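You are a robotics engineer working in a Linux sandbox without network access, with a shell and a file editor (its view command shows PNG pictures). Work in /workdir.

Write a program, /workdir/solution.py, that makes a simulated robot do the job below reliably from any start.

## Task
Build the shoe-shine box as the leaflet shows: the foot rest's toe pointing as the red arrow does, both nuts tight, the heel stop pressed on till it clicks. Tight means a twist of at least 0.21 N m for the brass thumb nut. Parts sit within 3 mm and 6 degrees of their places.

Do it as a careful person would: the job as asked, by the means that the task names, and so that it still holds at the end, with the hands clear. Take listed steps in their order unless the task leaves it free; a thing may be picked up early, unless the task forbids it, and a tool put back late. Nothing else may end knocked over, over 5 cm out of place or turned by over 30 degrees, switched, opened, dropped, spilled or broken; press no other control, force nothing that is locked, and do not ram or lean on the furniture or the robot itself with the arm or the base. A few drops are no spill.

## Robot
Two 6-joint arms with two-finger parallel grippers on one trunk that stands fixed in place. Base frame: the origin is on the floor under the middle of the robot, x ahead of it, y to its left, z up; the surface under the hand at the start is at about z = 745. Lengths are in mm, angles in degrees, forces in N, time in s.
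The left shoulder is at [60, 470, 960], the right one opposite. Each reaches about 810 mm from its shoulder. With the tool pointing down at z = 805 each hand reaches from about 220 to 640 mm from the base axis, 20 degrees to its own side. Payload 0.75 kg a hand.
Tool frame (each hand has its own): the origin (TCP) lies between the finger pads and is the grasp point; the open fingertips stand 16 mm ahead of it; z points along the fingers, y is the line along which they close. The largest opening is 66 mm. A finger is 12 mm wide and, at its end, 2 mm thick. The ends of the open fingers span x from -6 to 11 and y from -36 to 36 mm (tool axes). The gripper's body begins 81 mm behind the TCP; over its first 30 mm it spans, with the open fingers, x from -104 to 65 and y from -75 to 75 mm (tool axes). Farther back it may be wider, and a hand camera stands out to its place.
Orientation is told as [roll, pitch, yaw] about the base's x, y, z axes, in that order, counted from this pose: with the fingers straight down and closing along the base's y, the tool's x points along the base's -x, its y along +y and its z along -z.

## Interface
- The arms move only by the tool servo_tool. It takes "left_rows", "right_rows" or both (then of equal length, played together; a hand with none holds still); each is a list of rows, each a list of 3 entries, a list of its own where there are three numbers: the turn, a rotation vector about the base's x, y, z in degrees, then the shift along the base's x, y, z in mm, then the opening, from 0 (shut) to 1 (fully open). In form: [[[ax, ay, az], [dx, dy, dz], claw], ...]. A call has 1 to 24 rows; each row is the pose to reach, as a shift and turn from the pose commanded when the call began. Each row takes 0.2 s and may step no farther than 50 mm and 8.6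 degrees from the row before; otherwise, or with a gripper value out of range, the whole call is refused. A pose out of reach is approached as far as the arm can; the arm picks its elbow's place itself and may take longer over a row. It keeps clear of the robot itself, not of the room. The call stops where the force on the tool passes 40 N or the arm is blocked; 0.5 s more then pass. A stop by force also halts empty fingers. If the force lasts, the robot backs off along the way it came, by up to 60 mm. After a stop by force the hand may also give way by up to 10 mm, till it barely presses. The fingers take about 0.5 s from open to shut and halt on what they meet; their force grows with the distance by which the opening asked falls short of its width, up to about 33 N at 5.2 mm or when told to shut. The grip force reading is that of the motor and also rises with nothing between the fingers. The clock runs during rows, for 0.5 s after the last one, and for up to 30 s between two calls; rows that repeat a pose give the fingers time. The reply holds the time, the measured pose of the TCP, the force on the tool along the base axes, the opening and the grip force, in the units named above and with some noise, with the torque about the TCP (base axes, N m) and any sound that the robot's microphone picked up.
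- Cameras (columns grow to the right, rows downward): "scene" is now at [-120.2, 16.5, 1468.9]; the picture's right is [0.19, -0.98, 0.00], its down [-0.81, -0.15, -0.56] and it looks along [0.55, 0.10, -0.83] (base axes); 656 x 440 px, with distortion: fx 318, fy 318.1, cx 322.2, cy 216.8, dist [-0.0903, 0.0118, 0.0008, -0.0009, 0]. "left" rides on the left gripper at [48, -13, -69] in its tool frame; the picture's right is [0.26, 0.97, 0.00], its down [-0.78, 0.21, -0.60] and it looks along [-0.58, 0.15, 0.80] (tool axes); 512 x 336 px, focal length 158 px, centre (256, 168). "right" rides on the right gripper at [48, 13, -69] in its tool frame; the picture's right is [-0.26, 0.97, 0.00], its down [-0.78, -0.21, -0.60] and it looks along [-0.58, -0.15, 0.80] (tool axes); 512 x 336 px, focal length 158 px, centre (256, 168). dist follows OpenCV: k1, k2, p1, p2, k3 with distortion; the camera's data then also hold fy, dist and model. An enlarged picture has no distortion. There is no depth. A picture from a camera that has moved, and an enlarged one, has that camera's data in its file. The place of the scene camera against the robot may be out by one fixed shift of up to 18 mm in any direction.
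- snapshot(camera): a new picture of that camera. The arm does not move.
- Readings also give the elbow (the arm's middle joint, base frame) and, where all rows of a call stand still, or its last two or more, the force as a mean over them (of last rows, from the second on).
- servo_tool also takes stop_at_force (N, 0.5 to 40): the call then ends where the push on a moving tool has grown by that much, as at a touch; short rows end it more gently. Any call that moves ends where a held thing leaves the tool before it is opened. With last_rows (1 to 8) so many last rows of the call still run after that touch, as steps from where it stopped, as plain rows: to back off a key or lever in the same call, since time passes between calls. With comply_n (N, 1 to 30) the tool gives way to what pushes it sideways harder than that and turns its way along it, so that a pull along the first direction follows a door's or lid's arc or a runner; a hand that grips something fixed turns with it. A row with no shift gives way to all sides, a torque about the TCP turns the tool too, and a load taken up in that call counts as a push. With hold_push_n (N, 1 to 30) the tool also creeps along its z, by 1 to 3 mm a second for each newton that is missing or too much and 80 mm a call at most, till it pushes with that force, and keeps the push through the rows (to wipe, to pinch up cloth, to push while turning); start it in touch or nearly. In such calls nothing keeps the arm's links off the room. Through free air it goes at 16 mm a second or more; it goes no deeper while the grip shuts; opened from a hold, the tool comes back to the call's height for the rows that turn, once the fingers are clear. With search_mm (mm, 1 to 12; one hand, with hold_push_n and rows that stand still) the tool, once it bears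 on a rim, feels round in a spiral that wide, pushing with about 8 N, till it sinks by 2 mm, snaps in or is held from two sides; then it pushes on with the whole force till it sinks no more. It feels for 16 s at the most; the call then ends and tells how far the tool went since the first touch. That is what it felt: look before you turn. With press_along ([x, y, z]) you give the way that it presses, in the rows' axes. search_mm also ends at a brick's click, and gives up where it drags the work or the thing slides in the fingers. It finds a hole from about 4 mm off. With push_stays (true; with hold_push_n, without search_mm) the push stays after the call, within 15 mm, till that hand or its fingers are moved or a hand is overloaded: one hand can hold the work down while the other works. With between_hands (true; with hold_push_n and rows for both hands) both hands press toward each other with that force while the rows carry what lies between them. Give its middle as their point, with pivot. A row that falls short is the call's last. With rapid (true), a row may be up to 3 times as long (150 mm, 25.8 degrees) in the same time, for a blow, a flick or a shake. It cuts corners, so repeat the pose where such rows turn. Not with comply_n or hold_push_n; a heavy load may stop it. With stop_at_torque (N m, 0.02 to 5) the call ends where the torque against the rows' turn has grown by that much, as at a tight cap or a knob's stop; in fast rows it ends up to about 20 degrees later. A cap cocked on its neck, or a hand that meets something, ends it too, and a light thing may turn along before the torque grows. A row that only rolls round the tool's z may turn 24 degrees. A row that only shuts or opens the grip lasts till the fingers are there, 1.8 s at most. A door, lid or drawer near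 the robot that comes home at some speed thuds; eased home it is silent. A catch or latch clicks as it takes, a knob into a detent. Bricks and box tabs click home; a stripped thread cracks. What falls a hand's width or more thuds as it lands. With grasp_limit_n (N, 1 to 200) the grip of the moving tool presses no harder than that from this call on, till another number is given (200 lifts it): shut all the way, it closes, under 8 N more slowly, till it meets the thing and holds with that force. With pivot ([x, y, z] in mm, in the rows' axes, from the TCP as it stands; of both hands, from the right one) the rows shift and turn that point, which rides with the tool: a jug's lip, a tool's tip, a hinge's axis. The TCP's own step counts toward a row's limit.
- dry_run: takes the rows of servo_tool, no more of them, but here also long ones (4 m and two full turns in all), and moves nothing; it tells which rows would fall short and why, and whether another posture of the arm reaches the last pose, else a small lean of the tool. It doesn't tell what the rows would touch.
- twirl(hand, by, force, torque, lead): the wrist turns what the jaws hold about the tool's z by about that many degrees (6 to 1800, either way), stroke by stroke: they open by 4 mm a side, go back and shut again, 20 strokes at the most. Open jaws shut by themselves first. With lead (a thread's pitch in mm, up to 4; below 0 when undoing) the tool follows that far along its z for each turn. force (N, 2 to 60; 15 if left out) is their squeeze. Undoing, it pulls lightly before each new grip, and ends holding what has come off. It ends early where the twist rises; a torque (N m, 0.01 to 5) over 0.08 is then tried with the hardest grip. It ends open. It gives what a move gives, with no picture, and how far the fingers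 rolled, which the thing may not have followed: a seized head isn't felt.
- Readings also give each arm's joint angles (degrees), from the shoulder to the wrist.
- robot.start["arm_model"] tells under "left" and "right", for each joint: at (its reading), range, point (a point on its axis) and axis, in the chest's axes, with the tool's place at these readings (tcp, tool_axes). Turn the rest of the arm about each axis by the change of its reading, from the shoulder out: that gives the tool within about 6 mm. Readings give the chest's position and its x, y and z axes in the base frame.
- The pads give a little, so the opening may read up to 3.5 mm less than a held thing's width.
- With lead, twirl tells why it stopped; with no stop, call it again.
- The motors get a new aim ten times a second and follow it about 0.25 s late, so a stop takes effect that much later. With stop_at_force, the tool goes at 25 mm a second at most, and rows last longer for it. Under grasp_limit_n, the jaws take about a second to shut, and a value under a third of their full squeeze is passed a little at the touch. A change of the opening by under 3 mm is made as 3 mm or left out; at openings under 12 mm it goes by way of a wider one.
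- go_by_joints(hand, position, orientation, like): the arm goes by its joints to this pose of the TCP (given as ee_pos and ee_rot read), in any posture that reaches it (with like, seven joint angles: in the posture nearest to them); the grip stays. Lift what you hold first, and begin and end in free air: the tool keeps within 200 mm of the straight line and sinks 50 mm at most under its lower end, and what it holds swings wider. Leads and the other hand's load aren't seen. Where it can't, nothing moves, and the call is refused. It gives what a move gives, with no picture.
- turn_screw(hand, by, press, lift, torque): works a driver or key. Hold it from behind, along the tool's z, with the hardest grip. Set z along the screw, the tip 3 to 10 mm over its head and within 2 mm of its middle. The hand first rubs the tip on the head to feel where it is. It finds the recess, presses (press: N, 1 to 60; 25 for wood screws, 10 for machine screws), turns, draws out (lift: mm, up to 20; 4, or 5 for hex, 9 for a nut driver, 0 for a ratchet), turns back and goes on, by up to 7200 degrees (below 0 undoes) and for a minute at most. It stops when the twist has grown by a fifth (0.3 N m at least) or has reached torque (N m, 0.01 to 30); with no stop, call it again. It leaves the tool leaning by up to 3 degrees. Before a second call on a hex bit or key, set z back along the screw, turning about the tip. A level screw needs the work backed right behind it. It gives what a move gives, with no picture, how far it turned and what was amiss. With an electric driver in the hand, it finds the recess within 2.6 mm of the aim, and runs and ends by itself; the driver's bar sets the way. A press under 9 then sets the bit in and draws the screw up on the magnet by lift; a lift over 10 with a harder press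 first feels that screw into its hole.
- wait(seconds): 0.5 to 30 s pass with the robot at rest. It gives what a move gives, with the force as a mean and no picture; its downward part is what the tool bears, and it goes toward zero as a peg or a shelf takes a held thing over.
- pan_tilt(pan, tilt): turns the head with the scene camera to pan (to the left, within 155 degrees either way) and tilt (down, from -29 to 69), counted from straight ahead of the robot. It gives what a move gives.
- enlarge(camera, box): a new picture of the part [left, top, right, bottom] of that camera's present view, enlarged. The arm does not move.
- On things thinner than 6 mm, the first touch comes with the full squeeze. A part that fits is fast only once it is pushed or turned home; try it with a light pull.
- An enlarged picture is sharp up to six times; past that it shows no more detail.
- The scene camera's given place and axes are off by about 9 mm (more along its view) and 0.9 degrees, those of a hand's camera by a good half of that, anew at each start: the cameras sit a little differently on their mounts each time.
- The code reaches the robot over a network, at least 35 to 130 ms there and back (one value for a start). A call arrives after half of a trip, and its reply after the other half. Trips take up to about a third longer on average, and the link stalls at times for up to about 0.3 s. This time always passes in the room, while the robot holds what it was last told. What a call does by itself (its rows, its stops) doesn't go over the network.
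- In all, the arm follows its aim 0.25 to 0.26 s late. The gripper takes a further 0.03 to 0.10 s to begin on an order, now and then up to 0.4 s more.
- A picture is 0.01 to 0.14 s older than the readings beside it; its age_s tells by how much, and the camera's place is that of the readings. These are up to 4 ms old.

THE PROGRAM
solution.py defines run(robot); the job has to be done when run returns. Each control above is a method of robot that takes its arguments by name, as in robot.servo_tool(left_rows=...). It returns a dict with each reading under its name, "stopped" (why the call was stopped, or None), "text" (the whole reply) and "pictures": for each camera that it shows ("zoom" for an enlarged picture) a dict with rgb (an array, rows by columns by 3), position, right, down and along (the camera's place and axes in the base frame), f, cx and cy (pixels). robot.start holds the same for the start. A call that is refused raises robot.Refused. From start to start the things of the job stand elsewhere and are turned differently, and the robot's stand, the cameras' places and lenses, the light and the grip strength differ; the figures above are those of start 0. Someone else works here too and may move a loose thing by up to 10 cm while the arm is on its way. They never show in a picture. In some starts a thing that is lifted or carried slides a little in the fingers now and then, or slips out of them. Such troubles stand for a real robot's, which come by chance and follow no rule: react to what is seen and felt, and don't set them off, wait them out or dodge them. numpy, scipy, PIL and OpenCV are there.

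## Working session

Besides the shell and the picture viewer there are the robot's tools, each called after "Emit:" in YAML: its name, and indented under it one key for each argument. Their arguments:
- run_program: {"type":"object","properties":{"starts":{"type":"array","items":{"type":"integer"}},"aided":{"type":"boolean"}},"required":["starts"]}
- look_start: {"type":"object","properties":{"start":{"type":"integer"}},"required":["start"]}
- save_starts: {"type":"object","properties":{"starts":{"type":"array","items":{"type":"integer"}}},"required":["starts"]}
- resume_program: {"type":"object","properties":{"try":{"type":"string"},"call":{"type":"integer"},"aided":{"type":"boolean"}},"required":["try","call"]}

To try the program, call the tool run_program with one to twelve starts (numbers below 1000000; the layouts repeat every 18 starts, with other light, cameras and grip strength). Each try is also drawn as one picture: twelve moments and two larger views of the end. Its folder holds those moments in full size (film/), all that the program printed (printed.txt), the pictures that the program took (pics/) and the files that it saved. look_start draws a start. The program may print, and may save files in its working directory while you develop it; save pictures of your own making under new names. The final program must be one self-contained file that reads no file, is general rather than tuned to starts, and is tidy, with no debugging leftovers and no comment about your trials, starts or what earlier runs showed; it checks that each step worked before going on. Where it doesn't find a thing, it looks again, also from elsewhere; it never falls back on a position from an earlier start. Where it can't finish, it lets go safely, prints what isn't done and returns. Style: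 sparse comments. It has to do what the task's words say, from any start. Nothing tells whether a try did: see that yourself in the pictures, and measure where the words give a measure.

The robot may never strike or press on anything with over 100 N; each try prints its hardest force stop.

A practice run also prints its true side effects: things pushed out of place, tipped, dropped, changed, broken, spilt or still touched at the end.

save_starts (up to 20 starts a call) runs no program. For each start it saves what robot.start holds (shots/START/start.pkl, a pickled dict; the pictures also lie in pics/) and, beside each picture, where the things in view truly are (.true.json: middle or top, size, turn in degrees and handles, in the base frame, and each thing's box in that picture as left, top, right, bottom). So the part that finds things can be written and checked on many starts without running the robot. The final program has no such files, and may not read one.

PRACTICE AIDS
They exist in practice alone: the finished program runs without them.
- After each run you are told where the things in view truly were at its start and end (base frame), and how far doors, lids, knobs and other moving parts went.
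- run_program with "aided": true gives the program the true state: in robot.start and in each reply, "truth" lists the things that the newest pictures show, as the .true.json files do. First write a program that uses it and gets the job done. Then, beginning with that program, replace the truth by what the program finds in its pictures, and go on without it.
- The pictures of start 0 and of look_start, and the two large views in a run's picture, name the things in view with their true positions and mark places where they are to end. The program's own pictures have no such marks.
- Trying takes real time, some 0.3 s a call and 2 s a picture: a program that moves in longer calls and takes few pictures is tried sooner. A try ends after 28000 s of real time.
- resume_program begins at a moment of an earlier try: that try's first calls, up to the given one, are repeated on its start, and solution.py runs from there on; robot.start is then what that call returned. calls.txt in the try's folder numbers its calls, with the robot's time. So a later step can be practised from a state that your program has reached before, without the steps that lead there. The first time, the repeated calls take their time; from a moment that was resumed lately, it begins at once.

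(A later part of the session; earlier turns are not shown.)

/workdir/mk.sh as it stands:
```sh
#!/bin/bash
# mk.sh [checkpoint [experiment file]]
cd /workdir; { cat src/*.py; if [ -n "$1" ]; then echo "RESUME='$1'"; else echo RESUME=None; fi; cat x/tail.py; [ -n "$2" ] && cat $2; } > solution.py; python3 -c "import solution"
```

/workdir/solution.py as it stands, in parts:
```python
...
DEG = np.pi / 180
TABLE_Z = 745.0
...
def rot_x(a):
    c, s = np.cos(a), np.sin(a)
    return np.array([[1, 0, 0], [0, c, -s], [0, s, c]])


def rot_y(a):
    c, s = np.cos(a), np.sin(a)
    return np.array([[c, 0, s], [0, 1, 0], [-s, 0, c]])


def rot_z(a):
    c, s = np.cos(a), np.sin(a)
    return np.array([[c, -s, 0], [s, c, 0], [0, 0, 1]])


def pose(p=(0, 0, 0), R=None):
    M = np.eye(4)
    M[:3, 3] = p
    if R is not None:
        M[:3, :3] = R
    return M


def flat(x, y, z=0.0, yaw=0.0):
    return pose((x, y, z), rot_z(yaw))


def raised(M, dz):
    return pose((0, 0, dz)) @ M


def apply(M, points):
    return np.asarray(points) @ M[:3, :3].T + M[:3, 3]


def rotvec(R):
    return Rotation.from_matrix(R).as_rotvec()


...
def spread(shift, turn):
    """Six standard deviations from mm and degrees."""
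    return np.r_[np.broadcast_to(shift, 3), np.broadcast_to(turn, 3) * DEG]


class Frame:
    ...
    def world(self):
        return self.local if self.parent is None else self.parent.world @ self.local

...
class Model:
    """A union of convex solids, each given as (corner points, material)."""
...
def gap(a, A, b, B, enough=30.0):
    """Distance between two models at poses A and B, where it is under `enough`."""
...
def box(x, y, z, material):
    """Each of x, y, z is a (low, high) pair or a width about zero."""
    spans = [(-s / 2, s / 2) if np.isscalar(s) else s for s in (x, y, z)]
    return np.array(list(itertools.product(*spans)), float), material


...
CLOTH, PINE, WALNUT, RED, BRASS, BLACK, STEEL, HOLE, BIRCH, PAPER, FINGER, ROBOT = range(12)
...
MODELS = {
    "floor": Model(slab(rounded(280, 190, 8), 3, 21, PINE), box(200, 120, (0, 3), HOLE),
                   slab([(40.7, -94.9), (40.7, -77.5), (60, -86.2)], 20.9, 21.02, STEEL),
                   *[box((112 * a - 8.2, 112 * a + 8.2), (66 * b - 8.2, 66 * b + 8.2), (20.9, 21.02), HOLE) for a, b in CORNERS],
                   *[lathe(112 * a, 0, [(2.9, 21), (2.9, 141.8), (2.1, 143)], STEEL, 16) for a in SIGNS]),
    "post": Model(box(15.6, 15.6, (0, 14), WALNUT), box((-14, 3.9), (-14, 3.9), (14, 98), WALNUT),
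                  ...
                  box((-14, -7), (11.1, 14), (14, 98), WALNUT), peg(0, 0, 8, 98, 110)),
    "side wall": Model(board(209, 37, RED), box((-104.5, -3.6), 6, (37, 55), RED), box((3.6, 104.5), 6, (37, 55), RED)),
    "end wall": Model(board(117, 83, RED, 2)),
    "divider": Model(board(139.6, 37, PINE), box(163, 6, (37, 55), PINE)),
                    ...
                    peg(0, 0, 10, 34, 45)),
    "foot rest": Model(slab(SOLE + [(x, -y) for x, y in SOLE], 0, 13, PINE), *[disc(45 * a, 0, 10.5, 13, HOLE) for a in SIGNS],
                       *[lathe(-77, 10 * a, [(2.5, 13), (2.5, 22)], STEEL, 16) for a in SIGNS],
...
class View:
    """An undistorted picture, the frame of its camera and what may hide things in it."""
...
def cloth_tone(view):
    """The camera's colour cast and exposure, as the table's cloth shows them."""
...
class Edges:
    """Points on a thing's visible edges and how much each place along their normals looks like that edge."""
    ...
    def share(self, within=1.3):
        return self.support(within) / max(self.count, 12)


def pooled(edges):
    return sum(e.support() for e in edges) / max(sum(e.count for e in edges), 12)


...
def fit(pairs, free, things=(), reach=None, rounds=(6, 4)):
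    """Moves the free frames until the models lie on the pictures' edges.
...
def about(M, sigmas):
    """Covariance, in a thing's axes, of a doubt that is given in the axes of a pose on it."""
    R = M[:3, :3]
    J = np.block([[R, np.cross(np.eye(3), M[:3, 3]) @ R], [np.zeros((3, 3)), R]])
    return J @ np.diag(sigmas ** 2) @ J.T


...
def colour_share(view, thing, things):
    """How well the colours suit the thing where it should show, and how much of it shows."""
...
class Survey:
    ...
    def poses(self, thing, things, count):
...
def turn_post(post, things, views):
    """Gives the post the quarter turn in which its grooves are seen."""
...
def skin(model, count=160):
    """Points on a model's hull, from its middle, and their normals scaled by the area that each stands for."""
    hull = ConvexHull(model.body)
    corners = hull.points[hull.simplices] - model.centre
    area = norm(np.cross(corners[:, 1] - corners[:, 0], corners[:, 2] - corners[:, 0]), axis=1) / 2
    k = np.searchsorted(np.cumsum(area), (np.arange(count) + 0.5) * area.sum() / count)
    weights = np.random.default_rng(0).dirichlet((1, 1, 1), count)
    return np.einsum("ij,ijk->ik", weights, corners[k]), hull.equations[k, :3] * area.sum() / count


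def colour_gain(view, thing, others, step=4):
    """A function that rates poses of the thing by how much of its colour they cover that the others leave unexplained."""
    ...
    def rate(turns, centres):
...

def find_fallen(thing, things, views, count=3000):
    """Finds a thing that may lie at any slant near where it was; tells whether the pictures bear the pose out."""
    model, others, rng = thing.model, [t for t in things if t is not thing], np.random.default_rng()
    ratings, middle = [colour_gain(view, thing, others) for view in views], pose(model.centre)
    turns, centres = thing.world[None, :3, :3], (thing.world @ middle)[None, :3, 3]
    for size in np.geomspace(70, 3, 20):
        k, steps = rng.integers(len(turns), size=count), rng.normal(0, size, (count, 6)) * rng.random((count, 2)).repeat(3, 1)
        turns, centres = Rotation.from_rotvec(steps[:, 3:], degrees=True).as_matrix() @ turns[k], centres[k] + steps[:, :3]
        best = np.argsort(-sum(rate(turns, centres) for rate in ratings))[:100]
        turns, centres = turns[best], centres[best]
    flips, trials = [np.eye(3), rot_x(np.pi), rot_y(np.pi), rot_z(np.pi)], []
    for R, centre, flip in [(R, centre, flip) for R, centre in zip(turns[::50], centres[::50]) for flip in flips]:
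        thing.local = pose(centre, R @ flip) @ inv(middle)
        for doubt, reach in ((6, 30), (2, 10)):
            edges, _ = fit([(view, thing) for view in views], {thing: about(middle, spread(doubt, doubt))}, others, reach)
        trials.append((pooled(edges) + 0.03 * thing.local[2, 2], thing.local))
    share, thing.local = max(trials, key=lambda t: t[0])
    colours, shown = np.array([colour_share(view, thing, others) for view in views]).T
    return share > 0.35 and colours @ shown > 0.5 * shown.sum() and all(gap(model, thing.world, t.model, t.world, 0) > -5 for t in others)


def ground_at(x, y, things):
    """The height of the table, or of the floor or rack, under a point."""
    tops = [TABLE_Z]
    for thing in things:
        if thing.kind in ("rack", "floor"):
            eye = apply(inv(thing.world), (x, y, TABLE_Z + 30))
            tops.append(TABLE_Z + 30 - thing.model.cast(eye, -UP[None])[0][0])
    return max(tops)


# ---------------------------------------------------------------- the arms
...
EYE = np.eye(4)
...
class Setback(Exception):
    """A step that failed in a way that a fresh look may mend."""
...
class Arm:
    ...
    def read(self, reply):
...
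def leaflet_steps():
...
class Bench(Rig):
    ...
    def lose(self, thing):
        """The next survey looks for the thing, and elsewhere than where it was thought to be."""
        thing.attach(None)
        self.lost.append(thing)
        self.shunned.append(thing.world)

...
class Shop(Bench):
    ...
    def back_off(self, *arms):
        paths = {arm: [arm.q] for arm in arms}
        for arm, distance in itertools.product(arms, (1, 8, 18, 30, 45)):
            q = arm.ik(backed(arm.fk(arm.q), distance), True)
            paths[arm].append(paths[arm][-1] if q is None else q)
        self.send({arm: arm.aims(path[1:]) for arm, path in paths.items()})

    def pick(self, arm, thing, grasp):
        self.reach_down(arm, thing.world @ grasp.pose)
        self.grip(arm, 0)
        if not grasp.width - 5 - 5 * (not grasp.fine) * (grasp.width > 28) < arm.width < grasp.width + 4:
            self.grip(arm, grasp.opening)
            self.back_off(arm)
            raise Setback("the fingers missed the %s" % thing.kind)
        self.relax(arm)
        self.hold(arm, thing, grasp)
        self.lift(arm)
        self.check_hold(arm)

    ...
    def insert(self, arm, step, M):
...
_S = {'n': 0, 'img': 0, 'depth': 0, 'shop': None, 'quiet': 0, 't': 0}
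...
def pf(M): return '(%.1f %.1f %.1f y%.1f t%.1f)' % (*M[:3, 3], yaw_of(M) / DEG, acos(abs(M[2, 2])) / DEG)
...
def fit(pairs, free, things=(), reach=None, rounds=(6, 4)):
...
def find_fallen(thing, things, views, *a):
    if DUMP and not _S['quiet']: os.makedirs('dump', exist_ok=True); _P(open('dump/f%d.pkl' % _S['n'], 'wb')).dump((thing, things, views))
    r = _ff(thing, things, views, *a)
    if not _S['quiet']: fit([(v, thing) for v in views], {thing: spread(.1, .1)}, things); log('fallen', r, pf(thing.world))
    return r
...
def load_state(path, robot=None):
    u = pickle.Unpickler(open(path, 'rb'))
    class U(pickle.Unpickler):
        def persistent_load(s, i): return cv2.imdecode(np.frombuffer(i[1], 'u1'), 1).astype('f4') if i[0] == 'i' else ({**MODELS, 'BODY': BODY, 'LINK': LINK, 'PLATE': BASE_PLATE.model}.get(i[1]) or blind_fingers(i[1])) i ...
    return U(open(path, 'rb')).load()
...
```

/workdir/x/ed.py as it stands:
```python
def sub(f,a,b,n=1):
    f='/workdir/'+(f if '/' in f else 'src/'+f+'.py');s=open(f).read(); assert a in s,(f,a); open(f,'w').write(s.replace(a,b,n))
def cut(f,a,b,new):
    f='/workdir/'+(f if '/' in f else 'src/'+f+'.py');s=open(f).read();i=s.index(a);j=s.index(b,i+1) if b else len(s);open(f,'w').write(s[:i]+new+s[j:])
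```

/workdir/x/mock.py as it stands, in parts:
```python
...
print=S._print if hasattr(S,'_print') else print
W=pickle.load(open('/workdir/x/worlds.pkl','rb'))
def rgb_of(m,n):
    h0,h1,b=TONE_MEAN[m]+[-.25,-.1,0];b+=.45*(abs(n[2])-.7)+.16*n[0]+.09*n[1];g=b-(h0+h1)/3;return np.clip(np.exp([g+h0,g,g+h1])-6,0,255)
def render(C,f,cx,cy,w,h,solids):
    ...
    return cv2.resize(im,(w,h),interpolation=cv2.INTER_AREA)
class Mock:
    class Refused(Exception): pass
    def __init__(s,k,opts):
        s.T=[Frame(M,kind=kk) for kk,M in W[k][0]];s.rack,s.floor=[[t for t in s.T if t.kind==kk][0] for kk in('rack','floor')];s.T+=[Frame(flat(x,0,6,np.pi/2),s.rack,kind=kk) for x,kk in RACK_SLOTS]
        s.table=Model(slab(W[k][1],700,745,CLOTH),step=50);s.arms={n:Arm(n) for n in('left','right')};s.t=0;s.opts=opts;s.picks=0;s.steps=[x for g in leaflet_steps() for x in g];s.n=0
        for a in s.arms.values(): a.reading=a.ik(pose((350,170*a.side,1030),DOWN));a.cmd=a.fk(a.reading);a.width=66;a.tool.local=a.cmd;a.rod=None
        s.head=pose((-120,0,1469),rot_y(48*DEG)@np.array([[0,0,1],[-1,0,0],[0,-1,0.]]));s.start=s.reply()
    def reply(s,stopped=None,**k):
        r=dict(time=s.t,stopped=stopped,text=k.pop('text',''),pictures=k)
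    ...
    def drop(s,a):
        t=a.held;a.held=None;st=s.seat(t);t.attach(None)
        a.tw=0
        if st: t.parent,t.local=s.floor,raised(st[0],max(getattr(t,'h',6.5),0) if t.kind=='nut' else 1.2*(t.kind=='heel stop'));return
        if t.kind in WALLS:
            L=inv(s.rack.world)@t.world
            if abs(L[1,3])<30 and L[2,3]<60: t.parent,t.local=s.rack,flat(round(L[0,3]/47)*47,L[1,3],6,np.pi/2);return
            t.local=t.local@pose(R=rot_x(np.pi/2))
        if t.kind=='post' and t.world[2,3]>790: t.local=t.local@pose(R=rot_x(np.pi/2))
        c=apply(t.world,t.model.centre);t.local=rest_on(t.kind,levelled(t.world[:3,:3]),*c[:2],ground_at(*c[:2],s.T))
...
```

View /workdir/v/a.png

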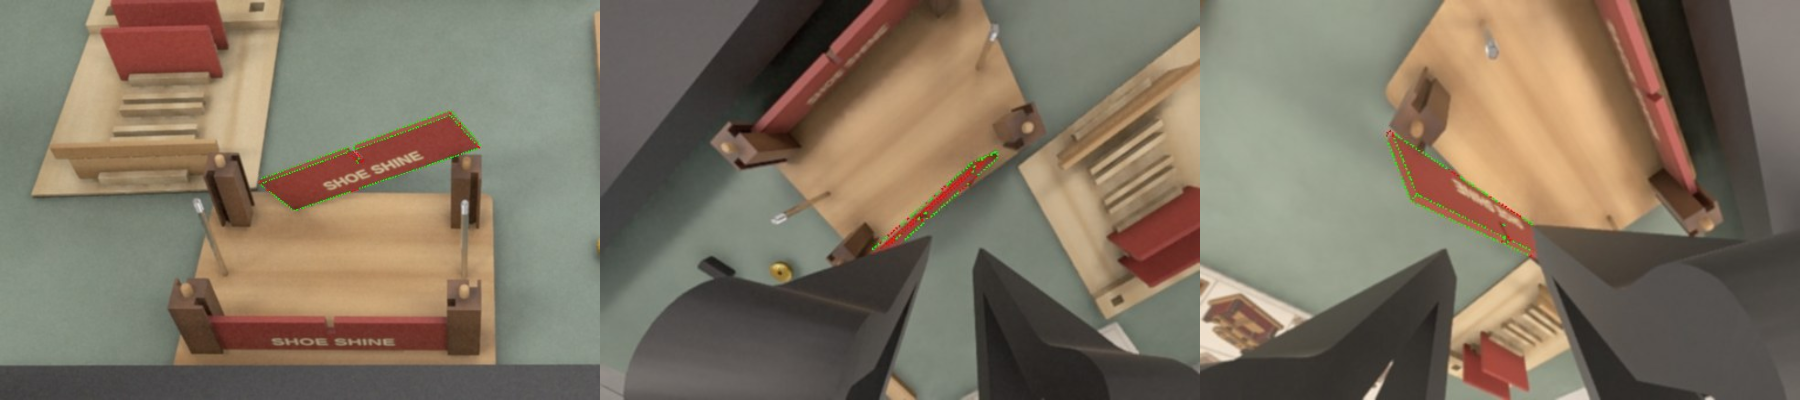

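```bash
cd /workdir; export OMP_NUM_THREADS=1 OPENBLAS_NUM_THREADS=1; python3 - <<'E'
import sys; sys.path.insert(0,'x')
from ed import *
sub('h_work', '''            self.back_off(arm)
            raise Setback("the fingers missed the %s" % thing.kind)
''', '''            self.back_off(arm)
            if thing.parent and self.looks[thing] > 2:
                self.lose(thing)
            raise Setback("the fingers missed the %s" % thing.kind)
''')
E
./mk.sh; cd /tmp; (timeout 570 python3 /workdir/x/mock.py 2 slip:3:60 slip:14:70 slip:20:90 > /tmp/m2.txt 2>&1 &)
cat > /workdir/x/t_fall2.py <<'E'
import sys, time; sys.path.insert(0,'/workdir')
import solution as S
from solution import *
src=open('/workdir/x/mock.py').read(); exec(src[src.index('def rgb_of'):src.index('class Mock')])
S._S['quiet']=1
thing,things,views=load_state('/workdir/runs/038_start2049/dump/f358.pkl')
floor=[t for t in things if t.kind=='floor'][0]
table=Model(box((100,1000),1400,(700,745),CLOTH),step=50)
steps=leaflet_steps()
cases=[('side wall',1,pose((5,-60,21),rot_x(0.5))),('end wall',2,pose((100,5,21),rot_z(1.57)@rot_x(-.45))),('divider',3,pose((10,10,55),rot_z(1.4)@rot_y(.4))),('rail',4,pose((100,-10,112),rot_z(.3)@rot_x(.12))),
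 ('bridge',5,pose((0,35,119),rot_z(.2))),('nut',6,pose((80,5,133))),('pillar',7,pose((0,-17,147),rot_x(-1.57))),('foot rest',8,pose((0,8,160),rot_y(.3))),('heel stop',9,pose((-50,0,181),rot_z(.6))),('post',0,pose((40,20,35),rot_y(1.57)))]
for kind,k,M in cases:
    T=[floor]+[t for t in things if t.kind=='rack']+[Frame(s.poses[0],floor,kind=s.kind) for g in steps[:k] for s in g]
    true=floor.world@M; vs=[]
    for v in views:
        w,h=v.size; rgb=render(v.frame.world,v.f,*(v.centre+.5),w,h,[(table,EYE)]+[(t.model,t.world) for t in T+v.blockers]+[(MODELS[kind],true)])
        u=View(dict(rgb=rgb,f=v.f,cx=v.centre[0]+.5,cy=v.centre[1]+.5),v.frame,None,v.blockers); u.cloth=cloth_tone(u); vs.append(u)
    th=Frame(floor.world@raised(min(steps[k],key=lambda s:norm(s.poses[0][:3,3]-M[:3,3])).poses[0],steps[k][0].gates[0].height+10),kind=kind)
    t0=time.time(); ok=find_fallen(th,T,vs); d=inv(true)@th.world
    print(kind,ok,np.round(apply(d,th.model.centre)-th.model.centre,1),np.round(rotvec(d[:3,:3])/DEG),[round(float(Edges(v,th,T,4).share()),2) for v in vs],'%.0fs'%(time.time()-t0),flush=True)
E
timeout 300 python3 /workdir/x/t_fall2.py
```

```text
side wall False [-0.2  0.   0. ] [ 1. -0.  0.] [0.71, 0.76, 0.78] 10s
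end wall True [ 0.5 -0.1 -0.4] [ 0. -0.  0.] [0.63, 0.65, 0.75] 9s
divider True [0.3 0.1 0.2] [ 0. -0.  0.] [0.83, 0.85, 0.87] 9s
rail False [ 0.2  0.  -0.1] [-0. -2.  0.] [0.82, 0.73, 0.83] 10s
bridge False [0.  0.6 0.4] [-9.  0. -0.] [0.52, 0.6, 0.7] 11s
nut True [ 0.2 -0.2  0.3] [ -1.  -1. -26.] [0.81, 0.73, 0.0] 9s
pillar True [ 0.1  0.2 -0.3] [-2.  2. 64.] [0.81, 0.78, 0.88] 9s
foot rest False [-0.1  0.1 -0. ] [-0.  0.  0.] [0.88, 0.9, 0.9] 15s
heel stop False [ 55.9 -15.8 100.4] [13. 25. 70.] [0.01, 0.63, 0.0] 8s
post True [ 0.1 -0.2 -0.2] [-0. -0. 90.] [0.83, 0.61, 0.79] 9s
```

```bash
cd /workdir; export OMP_NUM_THREADS=1 OPENBLAS_NUM_THREADS=1; python3 - <<'E'
import sys; sys.path.insert(0,'x')
from ed import *
sub('d_find', '''    """Points on a model's hull, from its middle, and their normals scaled by the area that each stands for."""''',
 '''    """Points spread over a model's hull, from its middle, and their normals, scaled so that a mean view adds up to one."""''')
sub('d_find', "hull.equations[k, :3] * area.sum() / count", "hull.equations[k, :3] * 4 / count")
cut('d_find', 'def find_fallen(', 'def ground_at(', '''def find_fallen(thing, things, views, count=3000):
    """Finds a thing that may lie at any slant near where it was; tells whether the pictures bear the pose out."""
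    model, others, rng = thing.model, [t for t in things if t is not thing], np.random.default_rng()
    ratings, middle = [colour_gain(view, thing, others) for view in views], pose(model.centre)
    turns, centres = thing.world[None, :3, :3], (thing.world @ middle)[None, :3, 3]
    limits = centres[0, :2] + [[-170], [170]]
    limits = np.c_[limits, (TABLE_Z, max(centres[0, 2] + 10, TABLE_Z + 150))]
    for size in np.geomspace(70, 3, 20):
        k, steps = rng.integers(len(turns), size=count), rng.normal(0, size, (count, 6)) * rng.random((count, 2)).repeat(3, 1)
        turns = Rotation.from_rotvec(steps[:, 3:] * DEG).as_matrix() @ turns[k]
        centres = np.clip(centres[k] + steps[:, :3], *limits)
        gain = np.mean([rate(turns, centres) for rate in ratings], axis=0)
        best = np.argsort(-gain)[:100]
        turns, centres = turns[best], centres[best]
    if gain.max() < 0.15 * (model.material[0] != PINE):
        return False
    trials = []
    for k, flip in itertools.product((0, 30, 60), (np.eye(3), rot_x(np.pi), rot_y(np.pi), rot_z(np.pi))):
        thing.local = pose(centres[k], turns[k] @ flip) @ inv(middle)
        for doubt, reach in ((6, 30), (3, 12)):
            edges, _ = fit([(view, thing) for view in views], {thing: about(middle, spread(doubt, 1.5 * doubt))}, others, reach)
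        trials.append((pooled(edges) + 0.03 * thing.local[2, 2], thing.local, [e.share() for e in edges]))
    _, thing.local, shares = max(trials, key=lambda t: t[0])
    if thing.kind == "post":
        turn_post(thing, things, views)
    colours, shown = np.array([colour_share(view, thing, others) for view in views]).T
    clear = all(gap(model, thing.world, t.model, t.world, 0) > -8 for t in others)
    return clear and sorted(shares)[-2:][0] > 0.3 and colours @ shown > 0.5 * shown.sum()


''')
E
cp solution.py /tmp/old_solution.py; ./mk.sh; cd /tmp; cat >> /workdir/x/t_fall2.py <<'E'
thing,things,views=load_state('/workdir/runs/038_start2049/dump/f358.pkl'); M0=thing.local
for i in range(3):
    thing.local=M0 if i else flat(449,67,745,116*DEG); print('real',find_fallen(thing,things,views),S.pf(thing.world))
known=things+[Frame(thing.local,kind='side wall')]
for kind in ('side wall','end wall','divider','post','rail','heel stop','bridge'):
    th=Frame(raised(M0,-10),kind=kind); print('absent',kind,find_fallen(th,known,views),flush=True)
E
timeout 400 python3 /workdir/x/t_fall2.py; cat /tmp/m2.txt
```

```text
side wall True [-0.3  0.   0. ] [ 1. -0.  0.] [0.71, 0.76, 0.78] 9s
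end wall True [ 0.4 -0.1 -0.4] [ 0. -0.  0.] [0.63, 0.65, 0.76] 10s
divider True [0.3 0.1 0.2] [ 0. -0.  0.] [0.83, 0.85, 0.87] 9s
rail True [0.1 0.2 0.2] [   6.    0. -180.] [0.8, 0.75, 0.8] 9s
bridge True [ 0.  -0.1 -0. ] [  0.   0. 180.] [0.88, 0.93, 0.89] 13s
nut True [ 0.1 -0.2  0.1] [ -1.   1. 152.] [0.82, 0.73, 0.0] 10s
pillar True [ 0.   0.1 -0.1] [  -1.   -0. -116.] [0.82, 0.84, 0.88] 10s
foot rest True [-0.1  0.1 -8.9] [180.   0.   0.] [0.86, 0.91, 0.95] 17s
heel stop False [25.1 59.9 25.7] [  64.   32. -111.] [0.05, 0.01, 0.73] 9s
post True [ 0.2 -0.2 -0.2] [ 0. -0.  0.] [0.85, 0.78, 0.82] 10s
real True (379.8 76.6 815.4 y-89.5 t29.0)
real True (379.8 76.6 815.3 y-89.5 t29.0)
real True (379.8 76.6 815.3 y-89.5 t29.0)
absent side wall False
absent end wall False
absent divider False
absent post False
absent rail False
absent heel stop False
absent bridge False
```

```bash
cat /tmp/m2.txt | tail -40; echo; tail -20 /tmp/mock2/log.txt; ps aux | grep mock | head; cd /workdir; ls; wc -l src/*.py
```

```text
 854   fit#421 pill:0.91/229 | pill[0.0 0.0 -0.1 -0.0 0.0 0.2]
 857   fit#422 floo:0.33/57 divi:0.83/116 side:0.78/204 side:0.81/115 brid:0.87/336 rail:0.86/154 rail:0.92/253 post:0.55/95 post:0.66/144 post:0.75/88 nut:0.87/165 | T[0.2 0.1 0.0 -0.1 0.1 0.1]
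 857   fit#423 floo:0.98/85 divi:0.90/136 side:0.88/237 brid:0.85/285 rail:0.94/250 post:0.60/55 nut:0.88/217 | T[-0.4 0.6 0.3 0.0 0.0 0.0]
 857   fit#424 floo:0.61/191 divi:0.79/448 side:0.86/365 side:0.86/598 brid:0.88/868 rail:0.85/160 rail:0.90/689 post:0.56/123 post:0.60/111 post:0.66/144 post:0.71/169 pill:0.77/399 nut:0.87/382 | T[-0.3 0.2 -0.2 0.1 0.0 0.1] pill[0.1 0.0 -0.2 -0.0 0.0 0.0] floo[0.1 0.0 0.0 -0.0 0.0 0.0]
 857     off [0.1 0.5 9.0 -0.1 0.1 0.1]
 857   thread_in R (-45.0 0.0 133.0 y90.0 t0.0) . t1088 c334
 862    fit#425 floo:0.34/55 divi:0.84/117 side:0.74/203 side:0.82/114 brid:0.88/299 rail:0.86/143 rail:0.92/244 post:0.54/92 post:0.69/142 post:0.76/86 nut:0.86/166 | T[0.2 0.3 0.2 -0.0 0.1 0.0]
 862    fit#426 floo:0.97/86 divi:0.92/119 side:0.87/141 brid:0.85/270 rail:0.94/217 post:0.61/55 nut:0.88/217 | T[-0.4 0.6 0.3 0.0 0.0 0.0]
 862    fit#427 floo:0.62/186 divi:0.78/417 side:0.83/353 side:0.86/501 brid:0.86/862 rail:0.86/150 rail:0.90/642 post:0.52/123 post:0.64/108 post:0.69/142 post:0.70/160 pill:0.80/381 nut:0.87/383 | T[-0.3 0.3 -0.1 0.1 0.1 0.1] pill[0.1 -0.1 0.1 -0.2 -0.1 -0.0] floo[0.1 0.0 0.0 -0.0 0.0 0.0]
 862      off [0.5 0.6 -4.6 0.0 -0.2 0.1]
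 862   seat R (-45.0 0.0 133.0 y90.0 t0.0) t1094 c339
 863      mv miss [0.01 0.01 3.05] [ 0.   -0.   -0.02] F [0 0 0] w 26.907854675833327
 866    fit#428 floo:0.31/74 divi:0.85/114 side:0.76/195 side:0.81/111 brid:0.89/274 rail:0.85/131 rail:0.92/320 post:0.73/120 post:0.71/138 post:0.74/80 nut:0.88/164 | T[0.1 0.3 0.3 -0.0 0.1 0.0]
 866    fit#429 floo:0.97/92 divi:0.93/122 side:0.89/103 brid:0.83/258 rail:0.93/220 post:0.33/55 post:0.60/55 nut:0.87/217 | T[-0.2 0.3 0.5 0.0 0.0 0.0]
 866    fit#430 floo:0.59/212 divi:0.81/425 side:0.84/352 side:0.86/387 brid:0.88/824 rail:0.84/138 rail:0.90/731 post:0.66/154 post:0.58/151 post:0.71/138 post:0.69/144 pill:0.80/381 nut:0.87/381 | T[-0.2 0.0 -0.2 0.0 0.0 0.1] pill[0.0 0.1 -0.2 0.3 0.0 -0.0] floo[0.0 -0.0 0.0 -0.0 0.0 0.0]
 866      off [0.1 -0.0 -0.0 0.3 0.1 -0.0]
 866   let_go R floor(302.0 -110.0 745.0 y-90.1 t0.0) t1095 c345
 869   verify R pillar(302.2 -64.9 878.0 y-0.1 t0.3) pillar (-45.0 0.0 133.0 y90.0 t0.0) t1099 c345
 872    fit#431 floo:0.32/73 divi:0.83/113 side:0.76/194 side:0.81/111 brid:0.86/319 rail:0.86/171 rail:0.92/321 post:0.73/120 post:0.71/138 post:0.75/86 nut:0.58/49 nut:0.88/164 | T[0.1 0.3 0.4 -0.0 0.1 0.0]
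 872    fit#432 floo:0.97/92 divi:0.91/145 side:0.88/257 brid:0.84/277 rail:0.94/291 post:0.32/55 post:0.61/55 nut:0.88/217 | T[-0.1 0.4 0.4 0.0 0.0 0.0]
agent    14267  0.0  0.0   7696  3188 ?        S    16:11   0:00 timeout 570 python3 /workdir/x/mock.py 2 slip:3:60 slip:14:70 slip:20:90
agent    14318  0.0  0.0   4320  2696 ?        S    16:17   0:00 grep mock
L.py
log.txt
m.py
mk.sh
pics
runs
shots
solution.py
src
start0
t1.py
t10.py
t11.py
t12.py
t13.py
t14.py
t15.py
t16.py
t17.py
t18.py
t19.py
t2.py
t20.py
t21.py
t22.py
t23.py
t24.py
t25.py
t26.py
t27.py
t28.py
t29.py
t3.py
t30.py
t31.py
t32.py
t33.py
t34.py
t35.py
t36.py
t37.py
t38.py
t39.py
t4.py
t40.py
t41.py
t42.py
t43.py
t44.py
t45.py
t46.py
t47.py
t5.py
t6.py
t7.py
t8.py
t9.py
v
x
   200 src/a_geom.py
    76 src/b_parts.py
   216 src/c_vision.py
   333 src/d_find.py
   356 src/e_arm.py
   323 src/f_plan.py
   283 src/g_sight.py
   488 src/h_work.py
   180 src/i_job.py
  2455 total
```

```bash
cd /workdir; cat src/d_find.py
```

```text
# ---------------------------------------------------------------- finding things on the table

LOOKS_LIKE = np.eye(len(TONES), dtype=np.float32)
for _material, _seen_as, _weight in ((PINE, BIRCH, 0.8), (PINE, BRASS, 0.6), (WALNUT, BIRCH, 0.4), (WALNUT, PAPER, 0.25),
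                                     (BIRCH, PINE, 0.5), (BIRCH, WALNUT, 0.4), (STEEL, slice(1, None), 0.7), (HOLE, slice(1, None), 0.7)):
    LOOKS_LIKE[_material, _seen_as] = _weight


def family(thing, things):
    return [thing] + [t for t in things if t is not thing and thing in t.chain()]


def rest_on(kind, R, x, y, ground=TABLE_Z):
    """The pose with this turn whose middle is over (x, y) and whose lowest point is on the ground."""
    model = MODELS[kind]
    centre = R @ model.centre
    return pose((x - centre[0], y - centre[1], ground - (model.corners @ R[2]).min()), R)


def loose(thing, shift, turn, lift=0.2, tilt=0.1):
    """Covariance, in the thing's own axes, of a pose that is mostly free along the table."""
    R, c = thing.world[:3, :3].T, thing.model.centre
    J = np.block([[R, np.cross(np.eye(3), c) @ R], [np.zeros((3, 3)), R]])
    return J @ np.diag(spread((shift, shift, lift), (tilt, tilt, turn)) ** 2) @ J.T


def about(M, sigmas):
    """Covariance, in a thing's axes, of a doubt that is given in the axes of a pose on it."""
    R = M[:3, :3]
    J = np.block([[R, np.cross(np.eye(3), M[:3, 3]) @ R], [np.zeros((3, 3)), R]])
    return J @ np.diag(sigmas ** 2) @ J.T


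def leeway(thing):
    """How far a resting thing may be off in height and tilt: a leaning one more."""
    return (3, 6) if abs(wrap(acos(thing.world[2, 2]), np.pi / 2)) > 4 * DEG else (0.5, 0.1)


def colour_share(view, thing, things):
    """How well the colours suit the thing where it should show, and how much of it shows."""
    corners = np.clip(view.pixels(apply(thing.world, thing.model.corners)), -0.4 * view.size, 1.4 * view.size)
    uv = np.random.default_rng(0).uniform(corners.min(0), corners.max(0), (400, 2))
    depth, material, _ = view.trace(uv, [thing], False)
    own = material != CLOTH
    shown = own & view.holds(uv) & (view.trace(uv, [t for t in things if t is not thing])[0] > depth)
    if shown.sum() < 5:
        return 0.0, 0.0
    odds = materials(view, view.colours(uv[shown][None]))[0]
    return (odds * LOOKS_LIKE[material[shown]]).sum(1).mean(), shown.sum() / own.sum()


class Survey:
    """A view laid flat on the table's plane, searched by colour and outline."""

    CELL, LOW, HIGH = 2.5, np.array([150, -760]), np.array([1100, 860])

    def __init__(self, view, table=None):
        self.view, self.eye = view, view.frame.world[:3, 3]
        x, y = np.meshgrid(*[np.arange(a, b, self.CELL) for a, b in zip(self.LOW, self.HIGH)], indexing="ij")
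        p = apply(inv(view.frame.world), np.stack([x, y, np.full_like(x, TABLE_Z)], -1))
        uv = view.project(p)
        self.seen = view.holds(uv) & (p[..., 2] > 20)
        self.odds = np.zeros((*x.shape, len(TONES)), np.float32)
        self.odds[self.seen] = materials(view, view.colours(uv)[self.seen])
        self.table = self.outline_of(CLOTH, 3) if table is None else table
        self.seen &= ~self.cover(view.blockers)

    def outline_of(self, material, size, within=1):
        mask = cv2.morphologyEx(((self.odds[..., material] > 0.7) * within).astype(np.uint8), cv2.MORPH_OPEN, np.ones((size, size)))
        contour = max(cv2.findContours(mask, cv2.RETR_EXTERNAL, cv2.CHAIN_APPROX_SIMPLE)[0], key=cv2.contourArea)
        return (cv2.convexHull(contour)[:, 0, ::-1] * self.CELL + self.LOW).astype(np.float32)

    def cells(self, points):
        scale = (self.eye[2] - TABLE_Z) / np.maximum(self.eye[2] - points[..., 2:], 10)
        return (self.eye[:2] + (points[..., :2] - self.eye[:2]) * scale - self.LOW) / self.CELL

    def above(self, cell, z):
        return self.eye[:2] + (cell * self.CELL + self.LOW - self.eye[:2]) * (self.eye[2] - z) / (self.eye[2] - TABLE_Z)

    def fill(self, outlines):
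        mask = np.zeros(self.seen.shape, np.uint8)
        for cells in outlines:
            cv2.fillConvexPoly(mask, cv2.convexHull(np.clip(cells[:, ::-1], -9e3, 9e3).round().astype(np.int32)), 1)
        return mask > 0

    def cover(self, things):
        return self.fill(self.cells(apply(t.world, p)) for t in things for p in t.model.solids)

    def leaflet(self):
        inside = cv2.erode(self.fill([(self.table - self.LOW) / self.CELL]).astype(np.uint8), np.ones((21, 21)))
        inside = inside * (cv2.blur(self.odds[..., CLOTH], (5, 5)) < 0.03)
        hull = self.outline_of(PAPER, 2, inside)
        sides = np.roll(hull, -1, 0) - hull
        k = np.argmax(abs(sides[:, 1]) * (hull[:, 0] < hull[:, 0].min() + 90))
        yaw = wrap(np.arctan2(-sides[k, 0], sides[k, 1]), np.pi)
        local = (hull - hull[k]) @ rot_z(yaw)[:2, :2]
        front = local[local[:, 0] < 25, 1]
        return flat(*hull[k], TABLE_Z, yaw) @ flat(0, (front.min() + front.max()) / 2)

    def candidates(self, thing, things, count):
        """The likeliest (turn, cell) of the thing among what the other things leave unexplained."""
        kin = family(thing, things)
        others = [t for t in things if t not in kin]
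        own = thing.model.material[0]
        odds = self.odds @ LOOKS_LIKE[[t.model.material[0] for t in kin]].max(0)
        odds *= 1 - 0.4 * self.cover([t for t in others if t.kind == "leaflet"])
        odds = np.where(self.cover([t for t in others if t.kind in ("rack", "floor")]),
                        self.odds[..., own] * (1, 0.3)[own in (PINE, BIRCH)], odds)
        hidden = self.cover([t for t in others if t.kind not in ("rack", "floor", "leaflet")]) | ~self.seen
        inner, outer = (cv2.blur(np.where(hidden, fill, odds), (2, 2)) for fill in (0.3, 0.1))
        stride = 1 + (thing.model.radius > 40) + (thing.model.radius > 140)
        seeds = cv2.blur(outer, (5, 5)) * self.fill([(self.table - self.LOW) / self.CELL])
        seeds = np.argwhere(seeds[::stride, ::stride] > 0.25) * stride
        shape = np.vstack([apply(inv(thing.world) @ t.world, t.model.body) for t in kin]) - thing.model.centre
        tiles, found = seeds // 40, []
        for tile in np.unique(tiles, axis=0):
            cells = seeds[(tiles == tile).all(1)]
            for rest in RESTS.get(thing.kind, [np.eye(3)]):
                upright, body = rest[2, 2] > 0.99, shape @ rest.T
                height = TABLE_Z - body[:, 2].min()
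                centre = np.r_[self.above(cells.mean(0), height), height]
                period = np.pi * {"post": 0.5, "rack": 2}.get(upright and thing.kind, 1)
                steps = 1 if upright and thing.kind in ROUND else int(period * norm(body[:, :2], axis=1).max() / (4 + 2 * stride)) + 2
                for yaw in np.arange(steps) * period / steps:
                    at = cells[:, None] + self.template(self.cells(centre + body @ rot_z(yaw).T) - cells.mean(0), 1 + stride / 2)
                    at = np.ravel_multi_index((at[..., 0], at[..., 1]), inner.shape, mode="clip")
                    score = inner.take(at[:, :64]).mean(1) - 0.7 * outer.take(at[:, 64:]).mean(1)
                    found += [(score[k] + 0.04 * upright, rot_z(yaw) @ rest, cells[k]) for k in np.argsort(-score)[:2]]
        chosen = []
        for score, R, cell in sorted(found, key=lambda f: -f[0]):
            if score < 0.2 or len(chosen) == count:
                break
            near = [S for S, c in chosen if norm(cell - c) * self.CELL < 12 + 0.1 * thing.model.radius]
            if not any(abs(R[2, 2] - S[2, 2]) < 0.5 and (thing.kind in ROUND + ("post",) or np.trace(R @ S.T) > 2.5) for S in near):
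                chosen.append((R, cell))
        return chosen

    @staticmethod
    def template(cells, margin):
        """64 cells inside an outline and 32 just outside."""
        hull = cv2.convexHull(cells.astype(np.float32))[:, 0]
        hull = np.vstack([hull, hull[:1]])
        arc = np.r_[0, np.cumsum(norm(np.diff(hull, axis=0), axis=1))]
        ring = np.stack([np.interp(np.arange(32) * arc[-1] / 32, arc, c) for c in hull.T], 1)
        out = unit((np.roll(ring, -1, 0) - np.roll(ring, 1, 0))[:, ::-1] * [1, -1]) * margin
        return np.vstack([ring - out, 0.6 * ring + 0.4 * ring.mean(0), ring + 1.2 * out]).round().astype(int)

    def poses(self, thing, things, count):
        others = [t for t in things if thing not in t.chain()]
        for R, cell in self.candidates(thing, things, count):
            height = rest_on(thing.kind, R, 0, 0)[2, 3] + R[2] @ thing.model.centre
            for rise in (0, 6, 21):
                x, y = self.above(cell, height + rise)
                if abs(ground_at(x, y, others) - TABLE_Z - rise) < 2 or rise == 0 and ground_at(x, y, others) < TABLE_Z + 7:
                    for turn in HALF_TURNS[:1 + (thing.kind in ("foot rest", "floor") or R[2, 2] < 0.9)]:
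                        yield rest_on(thing.kind, turn[:3, :3] @ R, x, y, TABLE_Z + rise)


def judge(thing, things, views, reach=None):
    """Fits the thing, with what it carries, to the views and tells from 0 to 1 how well it fits."""
    kin = family(thing, things)
    others = [t for t in things if t not in kin]
    tilt = acos(thing.world[2, 2])
    leaning = leeway(thing)[0] > 1
    free = loose(thing, 5, 5 if thing.model.radius > 70 else 14, *leeway(thing))
    edges, _ = fit([(v, t) for v in views for t in kin], {thing: free}, others + kin, reach, (4,))
    colours, shown = np.array([colour_share(e.view, e.thing, others + kin) for e in edges]).T
    if shown.max() < 0.1 or any(gap(thing.model, thing.world, t.model, t.world, 0) < -4.5 for t in others):
        return 0.0
    score = np.average(np.sqrt([e.share() for e in edges] * colours), weights=shown)
    return score * shown.max() ** 0.25 * (0.85 if leaning else 0.92 if tilt > 0.5 else 1)


def evidence(thing, things, views):
    """Edge points that are seen where the thing's pose puts them, less a share of all that should be."""
    return sum(e.support(2) - 0.4 * e.count for e in (Edges(view, thing, things, 4, 3000) for view in views))


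def turn_post(post, things, views):
    """Gives the post the quarter turn in which its grooves are seen."""
    start, trials = post.local, []
    for turn in QUARTER_TURNS:
        post.local = start @ turn
        trials.append((evidence(post, things, views), post.local))
    post.local = max(trials, key=lambda t: t[0])[1]


def look_alikes(thing):
    """Changes of pose that leave most of a thing's outline as it is."""
    if thing.kind == "post":
        return [flat(0, 0, 0, a * DEG) for a in (22, 45, -22)] if thing.world[2, 2] > 0.7 else [pose((0, 0, 112), rot_x(np.pi))]
    if thing.kind in LONG:
        shifts = [pose(s * d * thing.model.lengthwise) for d in (14, 28, 45, 66, 90) for s in SIGNS]
        return shifts + [flat(5, 0, 0, np.pi)] * (thing.kind == "foot rest")
    return []


def on_edge(thing):
    return thing.kind in LONG and thing.world[2, 2] < 0.5


def rolls(thing):
    """Changes of pose that set a long part on its edge, or flat again."""
    M, model = thing.world, thing.model
    place = *apply(M, model.centre)[:2], apply(M, model.corners)[:, 2].min()
    turns = [M[:3, :3] @ rotmat(s * np.pi / 2 * model.lengthwise) for s in SIGNS if thing.kind in LONG]
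    return [inv(M) @ rest_on(thing.kind, R, *place) for R in turns if R[2, 2] > -0.5]


def refit(thing, things, view, reach, changes=()):
    """Fits the thing from its present pose and from those that look much the same."""
    start, trials = thing.local, []
    for change in [EYE, *look_alikes(thing), *changes]:
        thing.local = start @ change
        score = judge(thing, things, [view], reach)
        if thing.kind == "post":
            turn_post(thing, things, [view])
            score = judge(thing, things, [view], reach // 2)
        elif score:
            score = 1 + evidence(thing, things, [view]) / 1000
        trials.append((score + 0.015 * (change is EYE), thing.local))
    thing.local = max(trials, key=lambda t: t[0])[1]


def by_arrow(floor, views):
    """The floor's pose, turned about if that is where its red arrow is."""
    spots = np.array([apply(floor.world @ M, [(44, -90, 21), (44, -82, 21), (47, -86, 21), (53, -86, 21)]) for M in HALF_TURNS])
    red = sum(materials(v, v.colours(v.pixels(spots)))[..., RED] * v.holds(v.pixels(spots)) for v in views)
    return floor.local @ HALF_TURNS[red.sum(1).argmax()]


def locate(lost, things, survey, shunned=()):
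    """Finds the lost things among the known ones, the surest first, but not at shunned poses; returns those that stay lost."""
    view, sought, lost = survey.view, lost, list(lost)
    reach = int(11 * view.f / (survey.eye[2] - TABLE_Z))
    for least in (0.66, 0.5, 0.4):
        known = [t for t in things if not set(lost) & set(t.chain())]
        options = []
        for thing in {t.kind: t for t in lost}.values():
            present, before = known + family(thing, things), thing.local
            count = 2 + 2 * sum(t.kind == thing.kind for t in lost) * (1 + (thing.kind in RESTS)) - (thing.model.radius > 150)
            for thing.local in list(survey.poses(thing, present, count)):
                score = judge(thing, present, [view], reach)
                if score > least and all(norm((thing.local - M)[:3] @ np.r_[thing.model.centre, 1]) > 12 for M in shunned):
                    options.append((score + 0.0005 * thing.model.radius, thing.kind, thing.local, survey.cover([thing])))
            thing.local = before
        taken = np.zeros_like(survey.seen)
        for _, kind, M, mask in sorted(options, key=lambda o: -o[0]):
            thing = next((t for t in lost if t.kind == kind), None)
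            if thing and (mask & taken).sum() < 0.4 * mask.sum():
                about_turn = kind == "floor" and M[:3, 0] @ thing.local[:3, 0] < 0
                thing.local, taken = M @ HALF_TURNS[int(about_turn)], taken | mask
                lost.remove(thing)
        if not lost:
            break
    known = [t for t in things if not set(lost) & set(t.chain())]
    for thing in sought:
        if thing.kind in LONG and thing not in lost:
            refit(thing, known, view, reach)
    return lost


def skin(model, count=160):
    """Points spread over a model's hull, from its middle, and their normals, scaled so that a mean view adds up to one."""
    hull = ConvexHull(model.body)
    corners = hull.points[hull.simplices] - model.centre
    area = norm(np.cross(corners[:, 1] - corners[:, 0], corners[:, 2] - corners[:, 0]), axis=1) / 2
    k = np.searchsorted(np.cumsum(area), (np.arange(count) + 0.5) * area.sum() / count)
    weights = np.random.default_rng(0).dirichlet((1, 1, 1), count)
    return np.einsum("ij,ijk->ik", weights, corners[k]), hull.equations[k, :3] * 4 / count


def colour_gain(view, thing, others, step=4):
    """A function that rates poses of the thing by how much of its colour they cover that the others leave unexplained."""
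    grid = np.stack(np.meshgrid(*(np.arange(0, n, step) for n in view.size)), -1)
    depth, material, _ = view.trace(grid.reshape(-1, 2), others)
    odds = materials(view, view.colours(grid)).reshape(len(depth), -1)
    own, known = odds @ LOOKS_LIKE[thing.model.material[0]], (odds * LOOKS_LIKE[material]).sum(1)
    gain, (points, normals), camera = own * (1 - known) - 0.7 * (1 - own), skin(thing.model), inv(view.frame.world)
    scale = apply(camera, thing.world[:3, 3])[2] ** 2

    def rate(turns, centres):
        axes = (camera[:3, :3] @ turns).transpose(0, 2, 1)
        p = points @ axes + apply(camera, centres)[:, None]
        uv = view.project(p)
        cells = (uv / step).round().astype(int)
        at = np.ravel_multi_index((cells[..., 1], cells[..., 0]), grid.shape[:2], mode="clip")
        area = scale * np.maximum(-(normals @ axes * p).sum(2), 0) / np.maximum(p[..., 2], 60) ** 3
        return (area * gain[at] * (view.holds(uv) & (norm(p, axis=2) < depth[at] + 4))).sum(1)

    return rate


def find_fallen(thing, things, views, count=3000):
    """Finds a thing that may lie at any slant near where it was; tells whether the pictures bear the pose out."""
    model, others, rng = thing.model, [t for t in things if t is not thing], np.random.default_rng()
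    ratings, middle = [colour_gain(view, thing, others) for view in views], pose(model.centre)
    turns, centres = thing.world[None, :3, :3], (thing.world @ middle)[None, :3, 3]
    limits = centres[0, :2] + [[-170], [170]]
    limits = np.c_[limits, (TABLE_Z, max(centres[0, 2] + 10, TABLE_Z + 150))]
    for size in np.geomspace(70, 3, 20):
        k, steps = rng.integers(len(turns), size=count), rng.normal(0, size, (count, 6)) * rng.random((count, 2)).repeat(3, 1)
        turns = Rotation.from_rotvec(steps[:, 3:] * DEG).as_matrix() @ turns[k]
        centres = np.clip(centres[k] + steps[:, :3], *limits)
        gain = np.mean([rate(turns, centres) for rate in ratings], axis=0)
        best = np.argsort(-gain)[:100]
        turns, centres = turns[best], centres[best]
    if gain.max() < 0.15 * (model.material[0] != PINE):
        return False
    trials = []
    for k, flip in itertools.product((0, 30, 60), (np.eye(3), rot_x(np.pi), rot_y(np.pi), rot_z(np.pi))):
        thing.local = pose(centres[k], turns[k] @ flip) @ inv(middle)
        for doubt, reach in ((6, 30), (3, 12)):
            edges, _ = fit([(view, thing) for view in views], {thing: about(middle, spread(doubt, 1.5 * doubt))}, others, reach)
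        trials.append((pooled(edges) + 0.03 * thing.local[2, 2], thing.local, [e.share() for e in edges]))
    _, thing.local, shares = max(trials, key=lambda t: t[0])
    if thing.kind == "post":
        turn_post(thing, things, views)
    colours, shown = np.array([colour_share(view, thing, others) for view in views]).T
    clear = all(gap(model, thing.world, t.model, t.world, 0) > -8 for t in others)
    return clear and sorted(shares)[-2:][0] > 0.3 and colours @ shown > 0.5 * shown.sum()


def ground_at(x, y, things):
    """The height of the table, or of the floor or rack, under a point."""
    tops = [TABLE_Z]
    for thing in things:
        if thing.kind in ("rack", "floor"):
            eye = apply(inv(thing.world), (x, y, TABLE_Z + 30))
            tops.append(TABLE_Z + 30 - thing.model.cast(eye, -UP[None])[0][0])
    return max(tops)
```

```bash
cd /workdir; grep -v "fit#" /tmp/mock2/log.txt | grep -i -E "slip|lost|fall|trace|error|again|missed" | head -30; sleep 100; cat /tmp/m2.txt | tail -30
```

```text
 460   trace_slip R t568 c160
 473    trace_fall rail(602.6 -341.3 827.8 y75.1 t0.2) t583 c162
 482     fallen False (398.1 -114.3 974.4 y-64.7 t47.4)
mock: slip rail
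Setback: stopped in row 3 (right hand): the held thing left the tool; the commanded pose is now the measured one
Setback: the rail is not where it was
The box is built.
placed 18 of 18
mock 2 in box: 18 457s
```

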